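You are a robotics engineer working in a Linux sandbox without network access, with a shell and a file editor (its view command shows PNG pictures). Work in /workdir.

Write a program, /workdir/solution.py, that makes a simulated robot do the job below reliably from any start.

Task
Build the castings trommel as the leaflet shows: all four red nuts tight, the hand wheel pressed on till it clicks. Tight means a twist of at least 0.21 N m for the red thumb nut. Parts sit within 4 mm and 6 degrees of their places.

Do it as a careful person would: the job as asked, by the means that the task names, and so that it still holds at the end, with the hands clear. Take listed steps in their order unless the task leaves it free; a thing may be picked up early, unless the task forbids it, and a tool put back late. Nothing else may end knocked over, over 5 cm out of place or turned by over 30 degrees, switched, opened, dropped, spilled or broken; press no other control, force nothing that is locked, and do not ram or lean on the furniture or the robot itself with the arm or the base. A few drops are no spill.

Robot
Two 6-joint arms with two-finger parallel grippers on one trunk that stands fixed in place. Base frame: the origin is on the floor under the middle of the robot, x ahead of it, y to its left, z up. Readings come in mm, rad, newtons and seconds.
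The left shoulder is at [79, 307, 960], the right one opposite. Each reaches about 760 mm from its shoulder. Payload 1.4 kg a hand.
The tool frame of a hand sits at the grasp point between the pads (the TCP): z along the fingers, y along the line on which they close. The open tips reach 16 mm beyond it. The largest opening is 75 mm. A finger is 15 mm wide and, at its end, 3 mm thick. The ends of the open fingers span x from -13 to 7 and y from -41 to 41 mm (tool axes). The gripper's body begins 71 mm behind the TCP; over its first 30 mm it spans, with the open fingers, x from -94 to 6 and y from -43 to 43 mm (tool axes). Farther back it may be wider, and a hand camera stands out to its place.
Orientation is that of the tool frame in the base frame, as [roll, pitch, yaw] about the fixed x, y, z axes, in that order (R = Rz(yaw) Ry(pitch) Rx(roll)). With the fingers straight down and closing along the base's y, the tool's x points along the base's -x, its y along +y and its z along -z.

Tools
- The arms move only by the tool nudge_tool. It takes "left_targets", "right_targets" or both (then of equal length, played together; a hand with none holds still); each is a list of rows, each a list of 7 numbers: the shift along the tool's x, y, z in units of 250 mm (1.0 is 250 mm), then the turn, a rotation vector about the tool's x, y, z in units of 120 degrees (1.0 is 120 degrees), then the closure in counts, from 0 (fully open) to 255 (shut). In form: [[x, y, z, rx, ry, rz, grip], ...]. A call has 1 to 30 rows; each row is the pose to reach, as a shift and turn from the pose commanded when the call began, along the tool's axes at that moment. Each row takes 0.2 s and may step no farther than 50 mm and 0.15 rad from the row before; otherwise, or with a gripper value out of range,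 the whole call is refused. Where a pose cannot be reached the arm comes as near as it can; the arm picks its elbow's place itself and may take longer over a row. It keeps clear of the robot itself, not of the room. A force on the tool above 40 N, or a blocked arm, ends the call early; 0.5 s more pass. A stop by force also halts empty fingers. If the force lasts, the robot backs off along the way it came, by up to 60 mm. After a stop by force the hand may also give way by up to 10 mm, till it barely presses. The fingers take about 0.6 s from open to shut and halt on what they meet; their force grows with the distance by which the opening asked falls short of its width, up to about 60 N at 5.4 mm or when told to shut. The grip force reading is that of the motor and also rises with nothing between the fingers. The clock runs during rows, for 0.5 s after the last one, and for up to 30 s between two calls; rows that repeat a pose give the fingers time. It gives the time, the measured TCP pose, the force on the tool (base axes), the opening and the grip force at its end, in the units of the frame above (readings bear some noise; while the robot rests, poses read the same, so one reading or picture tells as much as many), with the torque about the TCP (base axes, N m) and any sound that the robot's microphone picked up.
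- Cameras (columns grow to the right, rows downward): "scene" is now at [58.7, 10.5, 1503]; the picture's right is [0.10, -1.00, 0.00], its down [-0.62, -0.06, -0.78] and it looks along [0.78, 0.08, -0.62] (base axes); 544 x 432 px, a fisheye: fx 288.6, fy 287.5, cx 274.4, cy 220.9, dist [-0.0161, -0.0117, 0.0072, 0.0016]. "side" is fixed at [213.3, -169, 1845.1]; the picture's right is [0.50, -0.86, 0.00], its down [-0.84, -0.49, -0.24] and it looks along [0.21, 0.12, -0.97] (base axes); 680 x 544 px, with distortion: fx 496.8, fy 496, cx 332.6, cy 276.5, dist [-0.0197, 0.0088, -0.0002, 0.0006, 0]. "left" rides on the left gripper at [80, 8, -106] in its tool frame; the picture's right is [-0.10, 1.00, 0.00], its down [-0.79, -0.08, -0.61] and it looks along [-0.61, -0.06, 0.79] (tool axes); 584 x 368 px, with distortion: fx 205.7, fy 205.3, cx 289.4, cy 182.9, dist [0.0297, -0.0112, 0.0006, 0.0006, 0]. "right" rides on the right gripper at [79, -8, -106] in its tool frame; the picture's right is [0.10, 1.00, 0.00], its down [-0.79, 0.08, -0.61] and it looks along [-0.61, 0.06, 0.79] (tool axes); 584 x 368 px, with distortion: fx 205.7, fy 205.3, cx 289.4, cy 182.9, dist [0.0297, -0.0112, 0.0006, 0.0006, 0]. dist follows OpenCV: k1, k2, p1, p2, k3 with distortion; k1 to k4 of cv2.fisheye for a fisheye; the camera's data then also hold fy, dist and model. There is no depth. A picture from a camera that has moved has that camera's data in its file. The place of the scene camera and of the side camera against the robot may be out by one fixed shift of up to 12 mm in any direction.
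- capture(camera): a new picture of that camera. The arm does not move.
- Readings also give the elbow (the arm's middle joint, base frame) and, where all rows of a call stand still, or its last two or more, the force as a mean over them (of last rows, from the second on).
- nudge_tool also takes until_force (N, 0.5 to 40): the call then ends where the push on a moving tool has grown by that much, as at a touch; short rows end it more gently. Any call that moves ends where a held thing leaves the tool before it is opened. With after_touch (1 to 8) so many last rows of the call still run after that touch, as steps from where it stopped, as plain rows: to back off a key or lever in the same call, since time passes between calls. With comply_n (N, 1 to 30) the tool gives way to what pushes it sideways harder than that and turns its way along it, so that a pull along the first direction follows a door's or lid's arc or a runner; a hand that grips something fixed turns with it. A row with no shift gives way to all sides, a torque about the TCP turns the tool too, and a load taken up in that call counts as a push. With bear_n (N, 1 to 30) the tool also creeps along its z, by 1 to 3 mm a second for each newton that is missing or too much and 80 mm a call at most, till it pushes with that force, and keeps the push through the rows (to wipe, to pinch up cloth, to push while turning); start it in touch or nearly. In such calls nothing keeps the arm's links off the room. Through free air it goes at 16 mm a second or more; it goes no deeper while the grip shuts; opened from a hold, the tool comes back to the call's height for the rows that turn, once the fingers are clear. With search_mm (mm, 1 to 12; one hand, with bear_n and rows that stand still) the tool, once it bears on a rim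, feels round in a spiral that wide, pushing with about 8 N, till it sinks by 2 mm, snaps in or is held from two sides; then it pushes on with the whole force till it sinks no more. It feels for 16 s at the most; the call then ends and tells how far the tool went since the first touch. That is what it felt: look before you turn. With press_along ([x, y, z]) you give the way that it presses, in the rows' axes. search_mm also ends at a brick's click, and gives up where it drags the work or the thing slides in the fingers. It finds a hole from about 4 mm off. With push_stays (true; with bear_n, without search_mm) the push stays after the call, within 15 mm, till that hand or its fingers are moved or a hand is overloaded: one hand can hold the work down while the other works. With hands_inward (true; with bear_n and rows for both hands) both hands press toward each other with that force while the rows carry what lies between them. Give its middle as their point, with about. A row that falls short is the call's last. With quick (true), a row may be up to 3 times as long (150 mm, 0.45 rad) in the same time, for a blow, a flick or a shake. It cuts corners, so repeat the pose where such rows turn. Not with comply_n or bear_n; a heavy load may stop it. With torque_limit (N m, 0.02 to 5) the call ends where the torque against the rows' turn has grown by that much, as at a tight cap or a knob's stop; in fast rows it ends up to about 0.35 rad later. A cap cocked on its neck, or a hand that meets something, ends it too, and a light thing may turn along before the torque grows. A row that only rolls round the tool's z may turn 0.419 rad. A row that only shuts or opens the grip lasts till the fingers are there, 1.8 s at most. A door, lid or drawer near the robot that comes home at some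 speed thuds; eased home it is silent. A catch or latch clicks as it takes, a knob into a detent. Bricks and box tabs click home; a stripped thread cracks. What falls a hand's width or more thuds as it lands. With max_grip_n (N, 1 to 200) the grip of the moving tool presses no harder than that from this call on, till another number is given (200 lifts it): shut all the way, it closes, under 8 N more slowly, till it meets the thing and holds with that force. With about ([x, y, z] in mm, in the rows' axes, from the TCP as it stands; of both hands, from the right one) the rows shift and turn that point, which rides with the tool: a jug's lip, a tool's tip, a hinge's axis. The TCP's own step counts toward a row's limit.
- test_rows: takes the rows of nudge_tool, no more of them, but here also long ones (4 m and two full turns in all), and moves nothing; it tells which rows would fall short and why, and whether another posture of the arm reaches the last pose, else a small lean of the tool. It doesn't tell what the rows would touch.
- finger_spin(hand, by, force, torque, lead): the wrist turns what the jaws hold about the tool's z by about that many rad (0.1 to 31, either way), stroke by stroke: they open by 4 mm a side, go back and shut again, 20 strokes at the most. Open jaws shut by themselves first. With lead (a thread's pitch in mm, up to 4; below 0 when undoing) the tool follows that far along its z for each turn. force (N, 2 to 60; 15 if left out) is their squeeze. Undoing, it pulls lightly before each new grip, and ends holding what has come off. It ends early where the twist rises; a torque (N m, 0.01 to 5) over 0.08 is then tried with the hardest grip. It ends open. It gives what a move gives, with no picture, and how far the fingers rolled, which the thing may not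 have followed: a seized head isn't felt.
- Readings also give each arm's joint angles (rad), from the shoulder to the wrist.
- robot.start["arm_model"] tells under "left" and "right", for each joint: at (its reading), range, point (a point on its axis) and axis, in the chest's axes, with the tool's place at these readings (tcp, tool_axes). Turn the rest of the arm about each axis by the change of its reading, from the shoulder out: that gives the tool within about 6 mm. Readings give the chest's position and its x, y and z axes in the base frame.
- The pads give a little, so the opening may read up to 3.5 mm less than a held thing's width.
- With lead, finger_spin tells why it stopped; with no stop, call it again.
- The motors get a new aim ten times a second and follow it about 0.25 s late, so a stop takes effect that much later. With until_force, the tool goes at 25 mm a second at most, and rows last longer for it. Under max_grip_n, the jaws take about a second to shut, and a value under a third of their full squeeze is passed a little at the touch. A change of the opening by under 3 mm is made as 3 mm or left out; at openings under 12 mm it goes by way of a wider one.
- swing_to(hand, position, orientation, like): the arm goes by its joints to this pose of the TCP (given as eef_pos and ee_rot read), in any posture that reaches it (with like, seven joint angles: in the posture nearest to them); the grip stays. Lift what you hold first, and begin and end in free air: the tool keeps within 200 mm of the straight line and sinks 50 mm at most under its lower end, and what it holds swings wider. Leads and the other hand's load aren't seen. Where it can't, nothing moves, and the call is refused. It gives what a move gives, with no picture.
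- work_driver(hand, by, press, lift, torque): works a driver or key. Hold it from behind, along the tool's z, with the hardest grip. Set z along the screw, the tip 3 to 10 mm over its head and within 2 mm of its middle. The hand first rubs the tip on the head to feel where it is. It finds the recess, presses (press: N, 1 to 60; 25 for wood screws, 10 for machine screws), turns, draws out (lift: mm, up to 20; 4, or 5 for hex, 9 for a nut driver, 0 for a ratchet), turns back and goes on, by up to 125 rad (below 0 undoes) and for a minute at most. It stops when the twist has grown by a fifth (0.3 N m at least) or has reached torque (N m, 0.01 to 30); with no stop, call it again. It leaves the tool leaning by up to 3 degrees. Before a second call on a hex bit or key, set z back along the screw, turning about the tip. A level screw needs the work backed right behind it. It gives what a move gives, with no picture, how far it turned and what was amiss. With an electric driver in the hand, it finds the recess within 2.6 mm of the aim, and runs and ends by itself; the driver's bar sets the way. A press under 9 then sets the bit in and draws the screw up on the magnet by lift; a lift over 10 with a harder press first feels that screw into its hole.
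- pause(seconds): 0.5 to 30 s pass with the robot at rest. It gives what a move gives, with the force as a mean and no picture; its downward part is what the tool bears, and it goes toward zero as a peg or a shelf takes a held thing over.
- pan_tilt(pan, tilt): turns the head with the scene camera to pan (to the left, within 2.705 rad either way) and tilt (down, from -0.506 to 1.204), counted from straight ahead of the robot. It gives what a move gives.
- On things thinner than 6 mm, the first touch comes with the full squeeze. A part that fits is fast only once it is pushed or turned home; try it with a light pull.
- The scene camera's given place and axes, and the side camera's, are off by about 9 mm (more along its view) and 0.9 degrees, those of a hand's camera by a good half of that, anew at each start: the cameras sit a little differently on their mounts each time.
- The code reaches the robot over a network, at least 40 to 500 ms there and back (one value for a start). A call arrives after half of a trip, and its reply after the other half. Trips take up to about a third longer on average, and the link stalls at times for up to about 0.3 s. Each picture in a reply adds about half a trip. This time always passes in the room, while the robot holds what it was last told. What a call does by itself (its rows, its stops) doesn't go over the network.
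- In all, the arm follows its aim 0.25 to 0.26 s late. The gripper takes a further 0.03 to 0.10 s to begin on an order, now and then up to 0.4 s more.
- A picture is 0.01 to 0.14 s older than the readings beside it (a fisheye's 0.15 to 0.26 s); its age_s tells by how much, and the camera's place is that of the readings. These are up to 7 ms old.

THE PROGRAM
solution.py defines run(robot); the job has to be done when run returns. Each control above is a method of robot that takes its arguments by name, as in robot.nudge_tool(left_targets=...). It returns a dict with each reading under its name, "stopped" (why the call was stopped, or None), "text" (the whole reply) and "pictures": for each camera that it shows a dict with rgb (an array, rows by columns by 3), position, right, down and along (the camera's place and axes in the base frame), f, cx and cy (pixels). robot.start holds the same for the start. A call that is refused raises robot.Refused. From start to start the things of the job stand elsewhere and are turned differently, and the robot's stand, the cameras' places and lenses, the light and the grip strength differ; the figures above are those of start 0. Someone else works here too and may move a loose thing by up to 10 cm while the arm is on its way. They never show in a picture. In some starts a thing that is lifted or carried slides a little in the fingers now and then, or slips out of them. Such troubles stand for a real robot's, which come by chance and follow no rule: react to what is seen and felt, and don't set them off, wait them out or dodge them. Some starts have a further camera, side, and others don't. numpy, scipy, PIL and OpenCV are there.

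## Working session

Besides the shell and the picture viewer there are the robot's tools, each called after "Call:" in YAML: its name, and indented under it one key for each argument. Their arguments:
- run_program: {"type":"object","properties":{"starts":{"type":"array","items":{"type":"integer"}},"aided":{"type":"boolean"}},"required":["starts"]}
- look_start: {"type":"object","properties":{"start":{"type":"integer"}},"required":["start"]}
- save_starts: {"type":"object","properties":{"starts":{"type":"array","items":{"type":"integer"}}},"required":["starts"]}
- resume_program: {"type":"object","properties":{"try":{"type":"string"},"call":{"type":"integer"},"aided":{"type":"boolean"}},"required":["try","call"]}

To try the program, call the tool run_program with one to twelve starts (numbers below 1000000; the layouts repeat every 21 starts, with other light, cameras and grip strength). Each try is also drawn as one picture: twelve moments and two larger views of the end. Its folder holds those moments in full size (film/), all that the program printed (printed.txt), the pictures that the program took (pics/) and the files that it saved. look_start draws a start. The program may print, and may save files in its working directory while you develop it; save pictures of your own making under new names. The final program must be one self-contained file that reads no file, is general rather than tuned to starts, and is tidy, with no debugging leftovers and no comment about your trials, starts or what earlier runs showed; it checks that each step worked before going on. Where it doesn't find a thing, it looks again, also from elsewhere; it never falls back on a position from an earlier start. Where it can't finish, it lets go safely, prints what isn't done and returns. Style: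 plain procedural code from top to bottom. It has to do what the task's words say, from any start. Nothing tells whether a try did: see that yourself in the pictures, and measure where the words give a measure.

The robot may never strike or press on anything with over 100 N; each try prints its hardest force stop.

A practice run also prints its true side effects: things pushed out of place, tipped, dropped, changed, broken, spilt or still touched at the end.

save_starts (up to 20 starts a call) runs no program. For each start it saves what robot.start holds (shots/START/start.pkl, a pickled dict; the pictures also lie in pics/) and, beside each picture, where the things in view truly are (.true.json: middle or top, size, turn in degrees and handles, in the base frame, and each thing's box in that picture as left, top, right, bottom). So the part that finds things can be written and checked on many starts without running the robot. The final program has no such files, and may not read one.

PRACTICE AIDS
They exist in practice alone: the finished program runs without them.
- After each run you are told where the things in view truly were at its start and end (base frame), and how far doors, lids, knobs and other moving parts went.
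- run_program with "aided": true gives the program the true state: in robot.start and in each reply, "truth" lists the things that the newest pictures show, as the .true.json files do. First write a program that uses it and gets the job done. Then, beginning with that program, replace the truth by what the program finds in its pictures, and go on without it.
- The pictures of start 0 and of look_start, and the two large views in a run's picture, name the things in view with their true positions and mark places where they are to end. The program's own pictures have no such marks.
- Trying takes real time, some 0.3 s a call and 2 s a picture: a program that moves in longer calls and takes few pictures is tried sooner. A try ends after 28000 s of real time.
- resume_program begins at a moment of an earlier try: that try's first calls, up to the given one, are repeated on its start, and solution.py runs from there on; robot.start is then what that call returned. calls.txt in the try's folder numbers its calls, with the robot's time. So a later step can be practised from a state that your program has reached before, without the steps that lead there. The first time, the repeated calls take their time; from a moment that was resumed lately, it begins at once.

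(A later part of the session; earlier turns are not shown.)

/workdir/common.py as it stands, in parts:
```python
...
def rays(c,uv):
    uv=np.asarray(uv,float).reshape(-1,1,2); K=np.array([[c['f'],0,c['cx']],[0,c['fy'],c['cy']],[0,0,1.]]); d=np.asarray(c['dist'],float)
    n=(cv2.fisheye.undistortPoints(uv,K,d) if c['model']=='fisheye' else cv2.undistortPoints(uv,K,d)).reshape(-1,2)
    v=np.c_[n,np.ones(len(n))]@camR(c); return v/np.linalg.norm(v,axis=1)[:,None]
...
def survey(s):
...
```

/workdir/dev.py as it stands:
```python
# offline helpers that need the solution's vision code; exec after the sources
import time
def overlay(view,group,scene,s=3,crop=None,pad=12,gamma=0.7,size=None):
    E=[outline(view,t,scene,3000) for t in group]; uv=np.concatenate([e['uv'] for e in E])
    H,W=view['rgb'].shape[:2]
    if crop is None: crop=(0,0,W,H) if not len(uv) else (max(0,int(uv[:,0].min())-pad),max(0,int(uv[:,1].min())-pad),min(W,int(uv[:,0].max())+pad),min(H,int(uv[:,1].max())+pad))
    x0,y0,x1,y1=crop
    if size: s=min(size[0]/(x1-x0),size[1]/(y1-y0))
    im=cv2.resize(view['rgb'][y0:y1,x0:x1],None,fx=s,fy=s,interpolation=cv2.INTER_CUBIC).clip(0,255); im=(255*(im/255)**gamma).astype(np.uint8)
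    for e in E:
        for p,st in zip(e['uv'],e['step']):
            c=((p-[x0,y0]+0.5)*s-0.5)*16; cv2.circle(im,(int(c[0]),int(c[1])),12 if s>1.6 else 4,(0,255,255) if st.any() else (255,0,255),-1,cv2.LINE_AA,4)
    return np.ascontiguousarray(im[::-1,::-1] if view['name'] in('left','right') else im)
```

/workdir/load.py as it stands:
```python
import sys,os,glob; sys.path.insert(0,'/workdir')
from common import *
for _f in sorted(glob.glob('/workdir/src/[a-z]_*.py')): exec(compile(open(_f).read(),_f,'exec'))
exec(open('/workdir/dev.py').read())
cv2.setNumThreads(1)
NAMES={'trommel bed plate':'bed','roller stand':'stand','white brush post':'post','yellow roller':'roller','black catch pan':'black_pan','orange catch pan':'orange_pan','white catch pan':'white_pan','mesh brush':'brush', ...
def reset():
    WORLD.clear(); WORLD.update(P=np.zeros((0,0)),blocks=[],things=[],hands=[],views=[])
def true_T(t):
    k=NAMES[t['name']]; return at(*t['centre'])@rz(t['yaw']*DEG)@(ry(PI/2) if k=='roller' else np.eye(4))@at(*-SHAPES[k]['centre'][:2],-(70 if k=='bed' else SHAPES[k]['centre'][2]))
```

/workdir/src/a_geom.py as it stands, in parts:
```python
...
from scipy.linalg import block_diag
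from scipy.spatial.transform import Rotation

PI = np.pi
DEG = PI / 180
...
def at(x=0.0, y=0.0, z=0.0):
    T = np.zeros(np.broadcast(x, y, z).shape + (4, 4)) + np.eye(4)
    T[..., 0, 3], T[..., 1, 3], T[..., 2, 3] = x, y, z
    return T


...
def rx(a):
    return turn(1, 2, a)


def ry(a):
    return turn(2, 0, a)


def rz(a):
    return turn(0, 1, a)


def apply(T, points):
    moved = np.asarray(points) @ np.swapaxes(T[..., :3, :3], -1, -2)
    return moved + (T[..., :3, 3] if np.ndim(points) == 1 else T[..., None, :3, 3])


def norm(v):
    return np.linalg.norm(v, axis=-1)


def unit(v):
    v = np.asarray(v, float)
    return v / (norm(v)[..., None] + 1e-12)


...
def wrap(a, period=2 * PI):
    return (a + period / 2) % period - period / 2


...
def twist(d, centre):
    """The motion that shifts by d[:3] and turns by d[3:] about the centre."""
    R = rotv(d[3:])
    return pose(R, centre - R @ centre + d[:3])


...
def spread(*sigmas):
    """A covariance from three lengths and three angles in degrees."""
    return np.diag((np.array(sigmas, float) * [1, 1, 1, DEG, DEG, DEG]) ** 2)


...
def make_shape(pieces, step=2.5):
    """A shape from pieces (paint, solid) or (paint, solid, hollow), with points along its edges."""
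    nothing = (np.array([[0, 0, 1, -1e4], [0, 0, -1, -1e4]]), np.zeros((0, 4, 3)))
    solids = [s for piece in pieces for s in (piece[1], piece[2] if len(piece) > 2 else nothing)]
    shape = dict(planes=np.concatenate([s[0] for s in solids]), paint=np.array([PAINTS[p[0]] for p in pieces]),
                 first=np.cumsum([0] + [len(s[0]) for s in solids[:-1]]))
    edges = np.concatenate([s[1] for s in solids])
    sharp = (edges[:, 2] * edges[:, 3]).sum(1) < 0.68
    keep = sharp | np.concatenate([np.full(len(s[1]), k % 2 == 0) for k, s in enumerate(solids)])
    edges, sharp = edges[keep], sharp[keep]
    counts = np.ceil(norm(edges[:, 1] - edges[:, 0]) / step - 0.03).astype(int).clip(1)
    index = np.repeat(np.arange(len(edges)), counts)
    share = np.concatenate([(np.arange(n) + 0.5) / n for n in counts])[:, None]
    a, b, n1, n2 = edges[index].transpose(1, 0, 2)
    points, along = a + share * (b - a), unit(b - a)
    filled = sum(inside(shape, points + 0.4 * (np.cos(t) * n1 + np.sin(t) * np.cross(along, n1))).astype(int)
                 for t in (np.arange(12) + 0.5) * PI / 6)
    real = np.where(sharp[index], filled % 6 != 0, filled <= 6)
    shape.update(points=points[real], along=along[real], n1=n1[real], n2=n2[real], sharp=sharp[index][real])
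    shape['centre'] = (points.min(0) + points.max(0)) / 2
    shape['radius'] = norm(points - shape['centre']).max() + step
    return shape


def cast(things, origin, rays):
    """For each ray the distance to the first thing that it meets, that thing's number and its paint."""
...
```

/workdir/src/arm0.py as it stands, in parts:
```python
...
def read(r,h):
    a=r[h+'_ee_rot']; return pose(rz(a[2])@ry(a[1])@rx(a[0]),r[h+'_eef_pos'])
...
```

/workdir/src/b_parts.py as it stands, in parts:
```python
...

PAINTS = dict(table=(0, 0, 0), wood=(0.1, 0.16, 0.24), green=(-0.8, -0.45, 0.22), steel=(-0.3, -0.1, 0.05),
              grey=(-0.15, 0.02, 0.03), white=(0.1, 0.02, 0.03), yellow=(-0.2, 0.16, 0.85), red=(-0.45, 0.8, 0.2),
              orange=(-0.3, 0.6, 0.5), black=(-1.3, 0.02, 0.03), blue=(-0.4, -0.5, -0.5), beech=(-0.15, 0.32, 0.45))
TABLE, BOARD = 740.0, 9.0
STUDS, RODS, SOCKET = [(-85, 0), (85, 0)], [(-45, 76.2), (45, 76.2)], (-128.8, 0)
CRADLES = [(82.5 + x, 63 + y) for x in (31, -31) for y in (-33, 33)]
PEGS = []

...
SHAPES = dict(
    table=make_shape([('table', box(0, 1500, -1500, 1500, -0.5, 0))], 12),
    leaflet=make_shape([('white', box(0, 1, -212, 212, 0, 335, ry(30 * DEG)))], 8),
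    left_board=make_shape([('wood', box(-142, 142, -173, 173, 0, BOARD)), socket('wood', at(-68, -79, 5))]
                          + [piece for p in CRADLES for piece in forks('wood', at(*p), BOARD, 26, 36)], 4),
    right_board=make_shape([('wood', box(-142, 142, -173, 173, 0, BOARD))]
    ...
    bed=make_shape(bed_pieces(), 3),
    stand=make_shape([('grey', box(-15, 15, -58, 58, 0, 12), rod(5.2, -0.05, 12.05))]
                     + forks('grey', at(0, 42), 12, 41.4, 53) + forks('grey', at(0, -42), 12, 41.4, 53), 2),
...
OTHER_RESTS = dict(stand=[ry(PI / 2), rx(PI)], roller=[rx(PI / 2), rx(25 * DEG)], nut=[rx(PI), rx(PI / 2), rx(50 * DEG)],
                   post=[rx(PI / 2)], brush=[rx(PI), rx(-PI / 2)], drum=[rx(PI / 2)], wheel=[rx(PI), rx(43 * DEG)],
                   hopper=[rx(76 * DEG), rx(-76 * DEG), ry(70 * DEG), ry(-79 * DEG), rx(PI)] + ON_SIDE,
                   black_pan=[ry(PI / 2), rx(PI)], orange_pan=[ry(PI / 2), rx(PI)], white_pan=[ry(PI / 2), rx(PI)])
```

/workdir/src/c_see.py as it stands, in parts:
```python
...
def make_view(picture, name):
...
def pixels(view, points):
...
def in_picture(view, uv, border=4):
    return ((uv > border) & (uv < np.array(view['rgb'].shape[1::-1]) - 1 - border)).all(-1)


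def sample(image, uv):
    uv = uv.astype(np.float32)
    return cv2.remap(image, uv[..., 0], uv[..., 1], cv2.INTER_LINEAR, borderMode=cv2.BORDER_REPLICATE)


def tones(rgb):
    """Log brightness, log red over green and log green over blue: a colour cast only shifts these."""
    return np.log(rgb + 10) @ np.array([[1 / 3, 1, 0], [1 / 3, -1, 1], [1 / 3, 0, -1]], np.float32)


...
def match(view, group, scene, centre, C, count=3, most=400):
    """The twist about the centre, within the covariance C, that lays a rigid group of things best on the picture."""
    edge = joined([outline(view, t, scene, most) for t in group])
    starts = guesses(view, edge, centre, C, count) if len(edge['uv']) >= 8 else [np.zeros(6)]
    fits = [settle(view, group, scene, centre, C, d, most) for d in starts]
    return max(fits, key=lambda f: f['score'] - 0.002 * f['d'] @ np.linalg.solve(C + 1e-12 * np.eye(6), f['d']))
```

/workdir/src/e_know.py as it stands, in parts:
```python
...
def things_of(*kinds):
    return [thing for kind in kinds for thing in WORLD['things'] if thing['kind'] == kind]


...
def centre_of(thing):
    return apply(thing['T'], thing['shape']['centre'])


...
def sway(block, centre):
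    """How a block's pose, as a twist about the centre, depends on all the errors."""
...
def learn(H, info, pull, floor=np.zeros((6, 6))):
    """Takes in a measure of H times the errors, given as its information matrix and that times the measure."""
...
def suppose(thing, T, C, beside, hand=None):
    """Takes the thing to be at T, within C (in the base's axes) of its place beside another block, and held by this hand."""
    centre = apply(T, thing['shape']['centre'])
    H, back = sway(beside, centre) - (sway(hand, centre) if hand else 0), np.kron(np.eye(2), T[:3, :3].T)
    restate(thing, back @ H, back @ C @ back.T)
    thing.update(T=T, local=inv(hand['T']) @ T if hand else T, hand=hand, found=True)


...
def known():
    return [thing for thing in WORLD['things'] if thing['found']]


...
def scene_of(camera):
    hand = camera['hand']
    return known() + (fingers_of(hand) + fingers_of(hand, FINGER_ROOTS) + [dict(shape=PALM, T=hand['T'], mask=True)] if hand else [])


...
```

View /workdir/tmp/a.png

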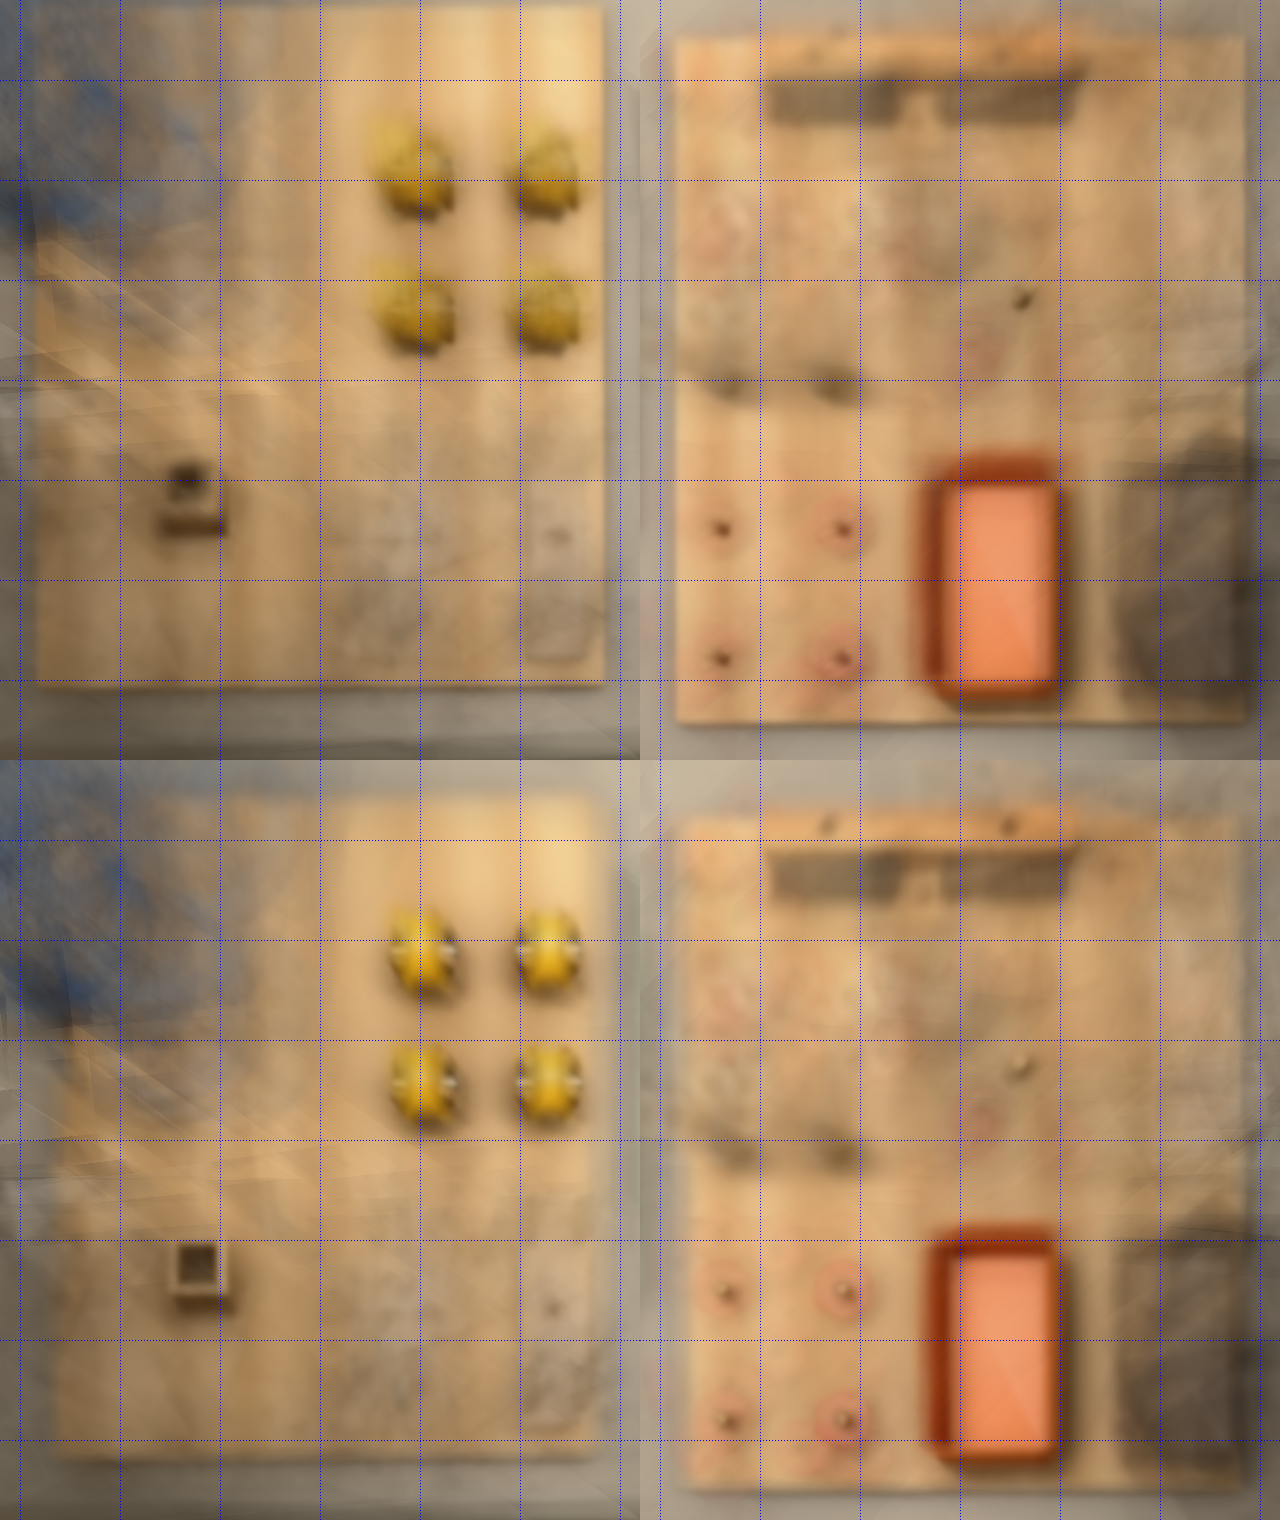

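```bash
cd /workdir && export OMP_NUM_THREADS=1 OPENBLAS_NUM_THREADS=1 && python3 - <<'E'
s=open('src/b_parts.py').read()
s=s.replace("CRADLES = [(82.5 + x, 63 + y) for x in (31, -31) for y in (-33, 33)]\nPEGS = []","CRADLES = [(x, y) for x in (114, 52) for y in (12.4, 78.4)]\nPOST_PEGS = [(-119, -1.5), (-69, -1.5)]\nPEGS = [(x, y, 3.2, 21) for x in (-119, -59) for y in (-73, -138)] + [(x, y, 3.4, 34) for x, y in POST_PEGS] + [(31, 42, 5, 19)]")
s=s.replace("-173, 173","-170, 170").replace("at(-68, -79, 5)","at(-61.5, -79, 5)")
open('src/b_parts.py','w').write(s)
E
cat > tmp/t.py <<'E'
exec(open('load.py').read())
SV=pickle.load(open('tmp/sv.pkl','rb')); ST={}; WH=[]
for s in range(21):
    V,tr=survey(s); th=[dict(kind=k,shape=SHAPES[k],T=T@at(0,16) if k=='left_board' else T) for k,T in SV[s]['things']]
    edge=round((th[-1]['T'][0,3]-200+10)/50)*50-10; th.append(dict(kind='table',shape=SHAPES['table'],T=at(edge,0,740)))
    for i,(name,pic,r) in enumerate(V):
        v=make_view(pic,name); v['T']=SV[s]['views'][i]; U,W=np.meshgrid(np.arange(4,540,3),np.arange(4,400 if i==0 else 135,3)); uv=np.c_[U.ravel(),W.ravel()]
        ry_=rays(pic,uv)@v['given'][:3,:3]@v['T'][:3,:3].T; d,o,p=cast(th,v['T'][:3,3],ry_); P=v['T'][:3,3]+ry_*d[:,None]
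        ok=(o>=0)&(P[:,0]<edge+370)&(P[:,1]<600)&(P[:,1]>-500); tn=tones(v['rgb'][uv[:,1],uv[:,0]])
        tb=ok&(o==len(th)-1)
        if tb.sum()<200: continue
        wh=np.median(tn[tb],0); WH.append(np.r_[i==0,wh])
        for k,t in enumerate(th):
            for pn,pv in PAINTS.items():
                m=ok&(o==k)&(np.abs(p-pv).sum(1)<1e-6)
                if m.any(): ST.setdefault((t['kind'],pn),[[],[]])[i>0].append(tn[m]-wh)
for k in sorted(ST):
    print('%-24s'%' '.join(k),*[' | '+' '.join('%5.2f/%5.2f/%5.2f '%tuple(c) for c in np.percentile(np.concatenate(a),[12,50,88],axis=0).T) for a in ST[k] if a])
WH=np.array(WH); print(np.percentile(WH[WH[:,0]==1],[0,50,100],axis=0),np.percentile(WH[WH[:,0]==0],[0,50,100],axis=0))
E
python3 tmp/t.py
```

```text
bed green                 | -0.52/-0.41/-0.19  -0.37/-0.29/-0.13   0.05/ 0.13/ 0.16   | -0.74/-0.50/-0.11  -0.42/-0.28/-0.09   0.04/ 0.14/ 0.20 
bed steel                 | -0.65/-0.35/-0.03  -0.27/-0.08/-0.01   0.01/ 0.06/ 0.16   | -0.94/-0.53/-0.15  -0.31/-0.06/ 0.03   0.00/ 0.09/ 0.21 
black_pan black           | -1.43/-0.99/-0.65   0.05/ 0.09/ 0.22   0.01/ 0.05/ 0.25   | -1.83/-0.82/-0.13   0.02/ 0.05/ 0.13  -0.04/ 0.01/ 0.12 
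brush beech               | -0.69/-0.12/ 0.04   0.10/ 0.20/ 0.33   0.23/ 0.30/ 0.54   | -1.02/-0.14/ 0.08   0.22/ 0.29/ 0.46   0.30/ 0.39/ 0.73 
brush black               | -1.04/-0.80/-0.31   0.13/ 0.19/ 0.26   0.15/ 0.22/ 0.34   | -1.34/-1.07/-0.48   0.10/ 0.15/ 0.23   0.06/ 0.16/ 0.29 
drum blue                 | -0.89/-0.49/-0.27  -0.44/-0.33/-0.11  -0.47/-0.41/-0.23   | -1.14/-0.57/-0.15  -0.55/-0.42/-0.09  -0.54/-0.47/-0.25 
drum grey                 | -0.69/-0.43/-0.22  -0.17/ 0.00/ 0.11  -0.29/-0.05/ 0.12   | -0.92/-0.50/-0.14  -0.25/ 0.03/ 0.12  -0.39/-0.00/ 0.16 
drum steel                | -0.59/-0.45/-0.38  -0.26/-0.18/-0.08  -0.38/-0.30/-0.21   | -1.00/-0.66/-0.40  -0.38/-0.05/ 0.04  -0.49/-0.22/-0.00 
hopper grey               | -0.86/-0.44/ 0.00   0.00/ 0.03/ 0.11  -0.04/ 0.01/ 0.16   | -0.80/-0.11/ 0.51  -0.01/ 0.02/ 0.09  -0.06/-0.02/ 0.11 
left_board wood           | -0.23/ 0.01/ 0.12   0.03/ 0.13/ 0.16   0.15/ 0.21/ 0.25   | -0.41/ 0.07/ 0.33   0.12/ 0.14/ 0.17   0.18/ 0.22/ 0.28 
nut red                   | -0.48/-0.23/-0.09   0.36/ 0.50/ 0.68   0.04/ 0.12/ 0.24   | -0.86/-0.29/-0.04   0.45/ 0.62/ 0.91   0.02/ 0.12/ 0.34 
orange_pan orange         | -0.76/-0.28/-0.08   0.30/ 0.45/ 0.62   0.28/ 0.51/ 0.92   | -1.21/-0.25/ 0.13   0.35/ 0.49/ 1.00   0.19/ 0.44/ 1.06 
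post white                | -0.16/-0.01/ 0.18  -0.01/ 0.10/ 0.14  -0.01/ 0.11/ 0.19   | -0.36/-0.14/ 0.23  -0.02/ 0.13/ 0.17  -0.01/ 0.17/ 0.25 
right_board wood          | -0.18/ 0.07/ 0.17   0.01/ 0.12/ 0.17   0.14/ 0.20/ 0.24   | -0.33/ 0.07/ 0.24   0.11/ 0.14/ 0.17   0.16/ 0.21/ 0.25 
roller steel              | -0.42/-0.16/ 0.01   0.09/ 0.14/ 0.17   0.16/ 0.28/ 0.41   | -0.75/-0.15/ 0.24   0.03/ 0.09/ 0.19  -0.00/ 0.13/ 0.34 
roller yellow             | -0.57/-0.18/ 0.06   0.00/ 0.15/ 0.24   0.39/ 0.64/ 1.01   | -0.74/-0.31/ 0.16   0.09/ 0.20/ 0.27   0.52/ 0.99/ 1.50 
stand grey                | -0.59/-0.27/-0.03   0.00/ 0.03/ 0.11  -0.02/ 0.04/ 0.16   | -0.66/-0.15/ 0.18  -0.00/ 0.02/ 0.10  -0.03/-0.00/ 0.14 
table table               | -0.45/ 0.00/ 0.15  -0.01/ 0.00/ 0.03  -0.01/ 0.00/ 0.04   | -0.49/ 0.00/ 0.12  -0.01/ 0.00/ 0.02  -0.01/ 0.00/ 0.05 
white_pan white           | -0.09/ 0.17/ 0.30  -0.06/ 0.01/ 0.11  -0.02/ 0.02/ 0.12   | -0.30/ 0.12/ 0.42   0.01/ 0.03/ 0.09  -0.01/ 0.02/ 0.11 
[[1.   4.99 0.03 0.06]
 [1.   5.25 0.07 0.13]
 [1.   5.37 0.11 0.18]] [[0.   4.69 0.02 0.06]
 [0.   5.04 0.08 0.13]
 [0.   5.43 0.18 0.21]]
```

```bash
cd /workdir && export OMP_NUM_THREADS=1 OPENBLAS_NUM_THREADS=1 && python3 - <<'E'
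s=open('src/b_parts.py').read()
a=s.index('PAINTS ='); b=s.index('TABLE, BOARD')
s=s[:a]+'''PAINTS = dict(grey=(-0.1, 0.01, 0), steel=(-0.3, -0.05, 0.05), white=(0.1, 0.02, 0.02), black=(-1.3, 0.05, 0.02),
              wood=(0.07, 0.14, 0.22), beech=(-0.14, 0.29, 0.4), yellow=(-0.25, 0.18, 0.85), orange=(-0.25, 0.52, 0.47),
              red=(-0.35, 0.65, 0.14), green=(-0.55, -0.32, 0.15), blue=(-0.5, -0.43, -0.46))
'''+s[b:]
s=s.replace("('table', box","('grey', box")
open('src/b_parts.py','w').write(s)
E
cat > src/f_find.py <<'E'


# ---------------------------------------------------------------- finding a thing anywhere on the table

HUES = ('grey', 'wood', 'beech', 'yellow', 'orange', 'red', 'green', 'blue')
GROUND = dict(T=np.eye(4), hand=None)


def ground_under(points):
    height = np.full(np.shape(points)[:-1], TABLE)
    for thing in things_of(*LANDMARKS):
        if thing['found']:
            half, top = ((152, 92), 14) if thing['kind'] == 'bed' else ((142, 170), BOARD)
            height[(np.abs(apply(inv(thing['T']), points)[..., :2]) < half).all(-1)] = TABLE + top
    return height


def hue_of(chroma):
    misses = []
    for name in HUES:
        c = np.float32(PAINTS[name][1:])
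        share = np.clip(chroma @ c / (c @ c), *((0.8, 1.3) if name in ('wood', 'beech') else (0.6, 2)))
        misses.append(norm(chroma - share[..., None] * c))
    return np.argmin(misses, 0).astype(np.uint8)


def blot(view, mask, things):
    for thing in things:
        points = apply(thing['T'], thing['shape']['corners'])
        if apply(inv(view['T']), points)[:, 2].min() > 5:
            cv2.fillConvexPoly(mask, cv2.convexHull(pixels(view, points).clip(-3000, 3000).astype(np.int32)), 0)
    return mask


def keep_view(view):
    """Keeps the view for later searches, with the hue of each pixel and the pixels that the hand leaves free."""
    camera, tone = view['camera'], tones(view['rgb'])
    view.update(T=camera['T'], slopes={})
    view['free'] = blot(view, np.ones(tone.shape[:2], np.uint8), [t for t in scene_of(camera) if t.get('mask')])
    view['free'][230:] *= not camera['hand']
    spots = np.mgrid[250:600:8, -450:600:8, TABLE + 5:TABLE + 6].reshape(3, -1).T
    uv = pixels(view, spots)
    u, v = uv[in_picture(view, uv)].astype(int).T
    chroma = tone[v, u, 1:][view['free'][v, u] > 0]
    chroma, white = np.r_[chroma, chroma - PAINTS['wood'][1:]], np.array([0.08, 0.13])
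    for width in (0.06, 0.04, 0.02):
        weight = np.exp(-0.5 * (norm(chroma - white) / width) ** 2)
        white = (weight @ chroma + white) / (weight.sum() + 1)
    view['hue'] = hue_of(tone[..., 1:] - np.float32(white))
    WORLD['views'] = WORLD['views'][-8:] + [view]


def clues(view):
    """Maps of where the view is unexplained, dark or rich in edges, and of the edges' directions at three blurs."""
    tone = cv2.GaussianBlur(tones(view['rgb']), (0, 0), 0.7)
    du, dv = cv2.Sobel(tone, -1, 1, 0), cv2.Sobel(tone, -1, 0, 1)
    grain = np.stack([(du * du - dv * dv).sum(-1), 2 * (du * dv).sum(-1)], -1) / ((du * du + dv * dv).sum(-1)[..., None] + 0.15 ** 2)
    free = blot(view, view['free'].copy(), [t for t in known() if t['kind'] not in LANDMARKS + ('table',)])
    free = cv2.erode(free, np.ones((3, 3), np.uint8), borderValue=0).astype(np.float32)
    around = cv2.GaussianBlur(tone[..., 0] * free, (0, 0), 25) / (cv2.GaussianBlur(free, (0, 0), 25) + 1e-6)
    grains = [cv2.GaussianBlur(grain * free[..., None], (0, 0), blur) for blur in (2.4, 1.4, 0.6)]
    return dict(view=view, free=free, dark=np.clip((around - tone[..., 0]) * 2, 0, 1), grains=[g / (norm(g)[..., None] + 0.3) for g in grains],
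                busy=np.clip(4 * cv2.GaussianBlur(norm(grain) * free, (0, 0), 4) - 0.2, 0, 1))


def likeness(clue, paint):
    hue = hue_of(np.float32(paint[1:]))
    like = (clue['view']['hue'] == hue).astype(np.float32)
    if paint[0] < -1:
        like = np.maximum(0.4 * like * clue['busy'], clue['dark'] * (clue['view']['hue'] <= 1))
    elif hue == 0:
        like *= clue['busy'] * (1 - clue['dark'] * (paint[0] > 0))
    return cv2.GaussianBlur(like, (0, 0), 1.2)


def pattern(shape, rest):
    """The thing as it rests on the ground about its middle, with edge and face points that mostly show from above."""
    rng = np.random.default_rng(0)
    T = at(*-apply(rest, shape['centre'])[:2], -apply(rest, shape['points'])[:, 2].min()) @ rest
    thing, shown, spots = dict(shape=shape, T=T), np.zeros(len(shape['points'])), []
    points = apply(T, shape['points'])
    for eye in apply(rz(np.arange(6) * PI / 3 + 0.3), (500, 0, 800)):
        to_eye = apply(inv(T), eye) - shape['points']
        on = np.flatnonzero(shape['sharp'] | ((to_eye * shape['n1']).sum(1) * (to_eye * shape['n2']).sum(1) < 0))
        shown[on] += cast([thing], eye, unit(points[on] - eye))[0] > norm(points[on] - eye) - 0.8
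        rays = unit(centre_of(thing) + rng.uniform(-1, 1, (300, 3)) * shape['radius'] - eye)
        depth, owner, paint = cast([thing], eye, rays)
        spots.append(np.c_[eye + depth[:, None] * rays, paint][owner == 0])
    some, spots = rng.choice(len(points), 90, replace=False, p=shown ** 2 / (shown ** 2).sum()), rng.permutation(np.concatenate(spots))[:45]
    paints, which = np.unique(spots[:, 3:], axis=0, return_inverse=True)
    return dict(T=T, points=points[some], ahead=apply(T, shape['points'] + shape['along'])[some], spots=spots[:, :3], paints=paints,
                which=which.ravel(), radius=shape['radius'])


def poses_of(tries):
    return (at(*tries[:, :3].T) @ rx(tries[:, 3]) @ ry(tries[:, 4]) @ rz(tries[:, 5])).astype(np.float32)


def rate(tries, form, maps, level, edges, spots):
    """How well colours and edges in all the views bear out each try: x, y, z, two tilts and yaw."""
    poses, sums = poses_of(tries), np.zeros((4, len(tries)))
    for clue, likes in maps:
        view = clue['view']
        size = form['radius'] * view['focal'][0] / norm(tries[:, :3] - view['T'][:3, 3])
        seen = np.flatnonzero(in_picture(view, pixels(view, tries[:, :3]), -10) & (size > form['radius'] / 3 * (not view['fisheye'])))
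        for k in np.array_split(seen, len(seen) // 1000 + 1)[:len(seen)]:
            uv, weight = pixels(view, apply(poses[k], form['spots'][:spots])), np.minimum(size[k] / form['radius'], 1)
            free = sample(clue['free'], uv)
            like = sum(sample(image, uv) * (form['which'][:spots] == n) for n, image in enumerate(likes))
            sums[:2, k] += weight * [(like * free).mean(1), free.mean(1)]
            if edges:
                uv = pixels(view, apply(poses[k], form['points'][:edges]))
                a, b = np.moveaxis(pixels(view, apply(poses[k], form['ahead'][:edges])) - uv, -1, 0)
                grain, free = sample(clue['grains'][level], uv), sample(clue['free'], uv)
                agree = (grain[..., 0] * (b * b - a * a) - grain[..., 1] * 2 * a * b) / (a * a + b * b + 1e-3)
                sums[2:, k] += weight * [(agree * free).mean(1), free.mean(1)]
    return sums[0] / (sums[1] + 0.1) * (sums[2] / (sums[3] + 0.1) + 0.1)


def candidates(kind, rests, views, count):
    """The likeliest poses of such a thing, with their rates."""
    rng, all_clues, found = np.random.default_rng(0), [clues(view) for view in views], []
    front = the('table')['T'][0, 3] if the('table')['found'] else 200
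    grid = np.mgrid[front - 10:front + 540:7, -620:720:7].reshape(2, -1).T
    grid = np.c_[grid, np.zeros((len(grid), 4))]
    grid[:, 2] = ground_under(grid[:, :3])
    for rest in rests:
        form = pattern(SHAPES[kind], rest)
        maps, size = [(clue, [likeness(clue, paint) for paint in form['paints']]) for clue in all_clues], form['radius']
        grid[:, 5] = rng.uniform(-PI, PI, len(grid))
        colour = rate(grid, form, maps, 0, 0, 12) ** 3 + 1e-9
        tries = grid[rng.choice(len(grid), 7000 if kind in ('stand', 'hopper', 'white_pan') else 2500, p=colour / colour.sum())]
        tries[:, 5] = rng.uniform(-PI, PI, len(tries))
        scale = np.array([1, 1, 1, 0, 0, 0.6 * size])
        step = np.array([4, 4, 0, 0, 0, 7 / size]) * (1 + size / 150) + np.array([0, 0, 2, 0.06, 0.06, 0]) * (size < 150)
        for level, keep, width in ((0, 24, 1), (0, 14, 0.6), (1, 9, 0.4), (2, 6, 0.25), (2, count, 0)):
            score = rate(tries, form, maps, level, 45 if keep == 24 else 90, 20 if keep == 24 else 45)
            score *= 1 - 0.8 * (tries[:, 3:5] ** 2).sum(1) - 0.0005 * (tries[:, 2] - ground_under(tries[:, :3])) ** 2
            best = []
            for _ in range(keep):
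                best.append((score.max(), tries[score.argmax()]))
                score[norm(wrap(tries - best[-1][1], np.array([1e5] * 5 + [PERIODS.get(kind, 2 * PI)])) * scale) < 8 + size / 8] -= 1
            tries = np.array([t for _, t in best])
            tries = np.r_[tries, (tries + rng.normal(size=(45, keep, 6)) * step * width).reshape(-1, 6)]
        found += [(score, poses_of(t[None])[0] @ form['T']) for score, t in best]
    return sorted(found, key=lambda f: -f[0])[:count]


def examine(shape, T, C, views):
    """Refines a pose in the three views that show it best. Returns the pose, its covariance and how well it fits."""
    def worth(view):
        uv = pixels(view, apply(T, shape['points'][::7]))
        return (sample(view['free'], uv[None])[0] * in_picture(view, uv)).mean() * view['focal'][0] / norm(view['T'][:3, 3] - T[:3, 3])
    scores = []
    for view in sorted(views, key=worth)[:-4:-1]:
        thing = dict(shape=shape, T=T)
        fit = match(view, [thing], known() + [thing], centre_of(thing), C + spread(1, 1, 1, 0.5, 0.5, 0.5), count=2, most=200)
        gain = C @ inv(np.eye(6) + fit['info'] @ (C + spread(1, 1, 1, 1, 1, 1)))
        T, C = twist(gain @ fit['pull'], fit['centre']) @ T, C - gain @ fit['info'] @ C
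        scores.append((fit['score'], worth(view) + 1e-6))
    return T, (C + C.T) / 2, np.average([s for s, _ in scores], weights=[w for _, w in scores])


def level_out(thing):
    """A thing that stands about upright on one level stands exactly so."""
    T, points = thing['T'], thing['shape']['points']
    foot = apply(T, points[points[:, 2] < 0.1])
    heights = ground_under(np.concatenate([foot + 4 * way for way in (X, -X, Y, -Y)]))
    if np.ptp(heights) == 0 and T[2, 2] > np.cos(6 * DEG + 2 / thing['shape']['radius']) and abs(T[2, 3] - heights[0]) < 4:
        info = np.diag([0.3, 0.3 * DEG, 0.3 * DEG] ** np.full(3, -2.0))
        learn(sway(thing, T[:3, 3])[2:5], info, info @ np.r_[heights[0] - T[2, 3], np.cross(T[:3, 2], Z)[:2]], np.zeros((3, 3)))


def find(thing, views, least=0.1):
    """Searches the views for the thing, upright first and then lying. Tells whether it was found."""
    kind, shape, results = thing['kind'], thing['shape'], []
    thing['found'] = False
    C = spread(3, 3, 2.5, 5, 5, 5) if shape['radius'] < 150 else spread(4, 4, 0.1, 0.05, 0.05, 2)
    for rests in ([np.eye(4)], OTHER_RESTS.get(kind, [])):
        if rests and not any(r[0] > 0.3 for r in results):
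            found = candidates(kind, rests, views, 4)
            for score, T in found:
                if score > 0.6 * found[0][0]:
                    T, left, fit = examine(shape, T, C, views)
                    results.append((np.sqrt(max(score, 0)) * fit, T, left, score, fit))
    for view in views:
        view['slopes'] = {}
    thing['results'] = results
    score, T, left = max(results, key=lambda r: r[0], default=(0, None, None))[:3]
    if score > least:
        suppose(thing, T, left + C / 6, GROUND)
        if kind not in LANDMARKS + ('leaflet', 'roller'):
            level_out(thing)
    return thing['found']


def find_table(view):
    """The table's front edge is the strongest step from dark to bright along the rows ahead of the robot."""
    spots = np.mgrid[140:400:2, -400:500:20, TABLE:TABLE + 1][..., 0].transpose(1, 2, 0)
    rows = tones(sample(view['rgb'], pixels(view, spots)))[..., 0]
    suppose(the('table'), at(spots[2 + np.median(rows[4:] - rows[:-4], 1).argmax(), 0, 0], 0, TABLE), spread(25, 0.1, 0.1, 0.01, 0.01, 3), GROUND)


def find_landmarks(view):
    """Finds the table, the bed, the two boards and the leaflet in the head's view."""
    keep_view(view)
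    find_table(view)
    for thing in things_of(*LANDMARKS, 'leaflet'):
        if find(thing, [view]):
            suppose(thing, thing['T'], spread(25, 25, 0.1, 0.03, 0.03, 2), GROUND)
E
python3 - <<'E'
s=open('/workdir/src/a_geom.py').read()
s=s.replace("    shape['centre'] = (points","    shape['corners'] = edges[ConvexHull(edges[:, 0]).vertices, 0]\n    shape['centre'] = (points").replace("from scipy.spatial.transform","from scipy.spatial import ConvexHull\nfrom scipy.spatial.transform")
open('/workdir/src/a_geom.py','w').write(s)
s=open('/workdir/src/b_parts.py').read()
s+="PERIODS = dict(stand=PI, roller=PI, nut=PI / 3, black_pan=PI, orange_pan=PI, white_pan=PI)\n"
open('/workdir/src/b_parts.py','w').write(s)
E
```

```text
(no output)
```

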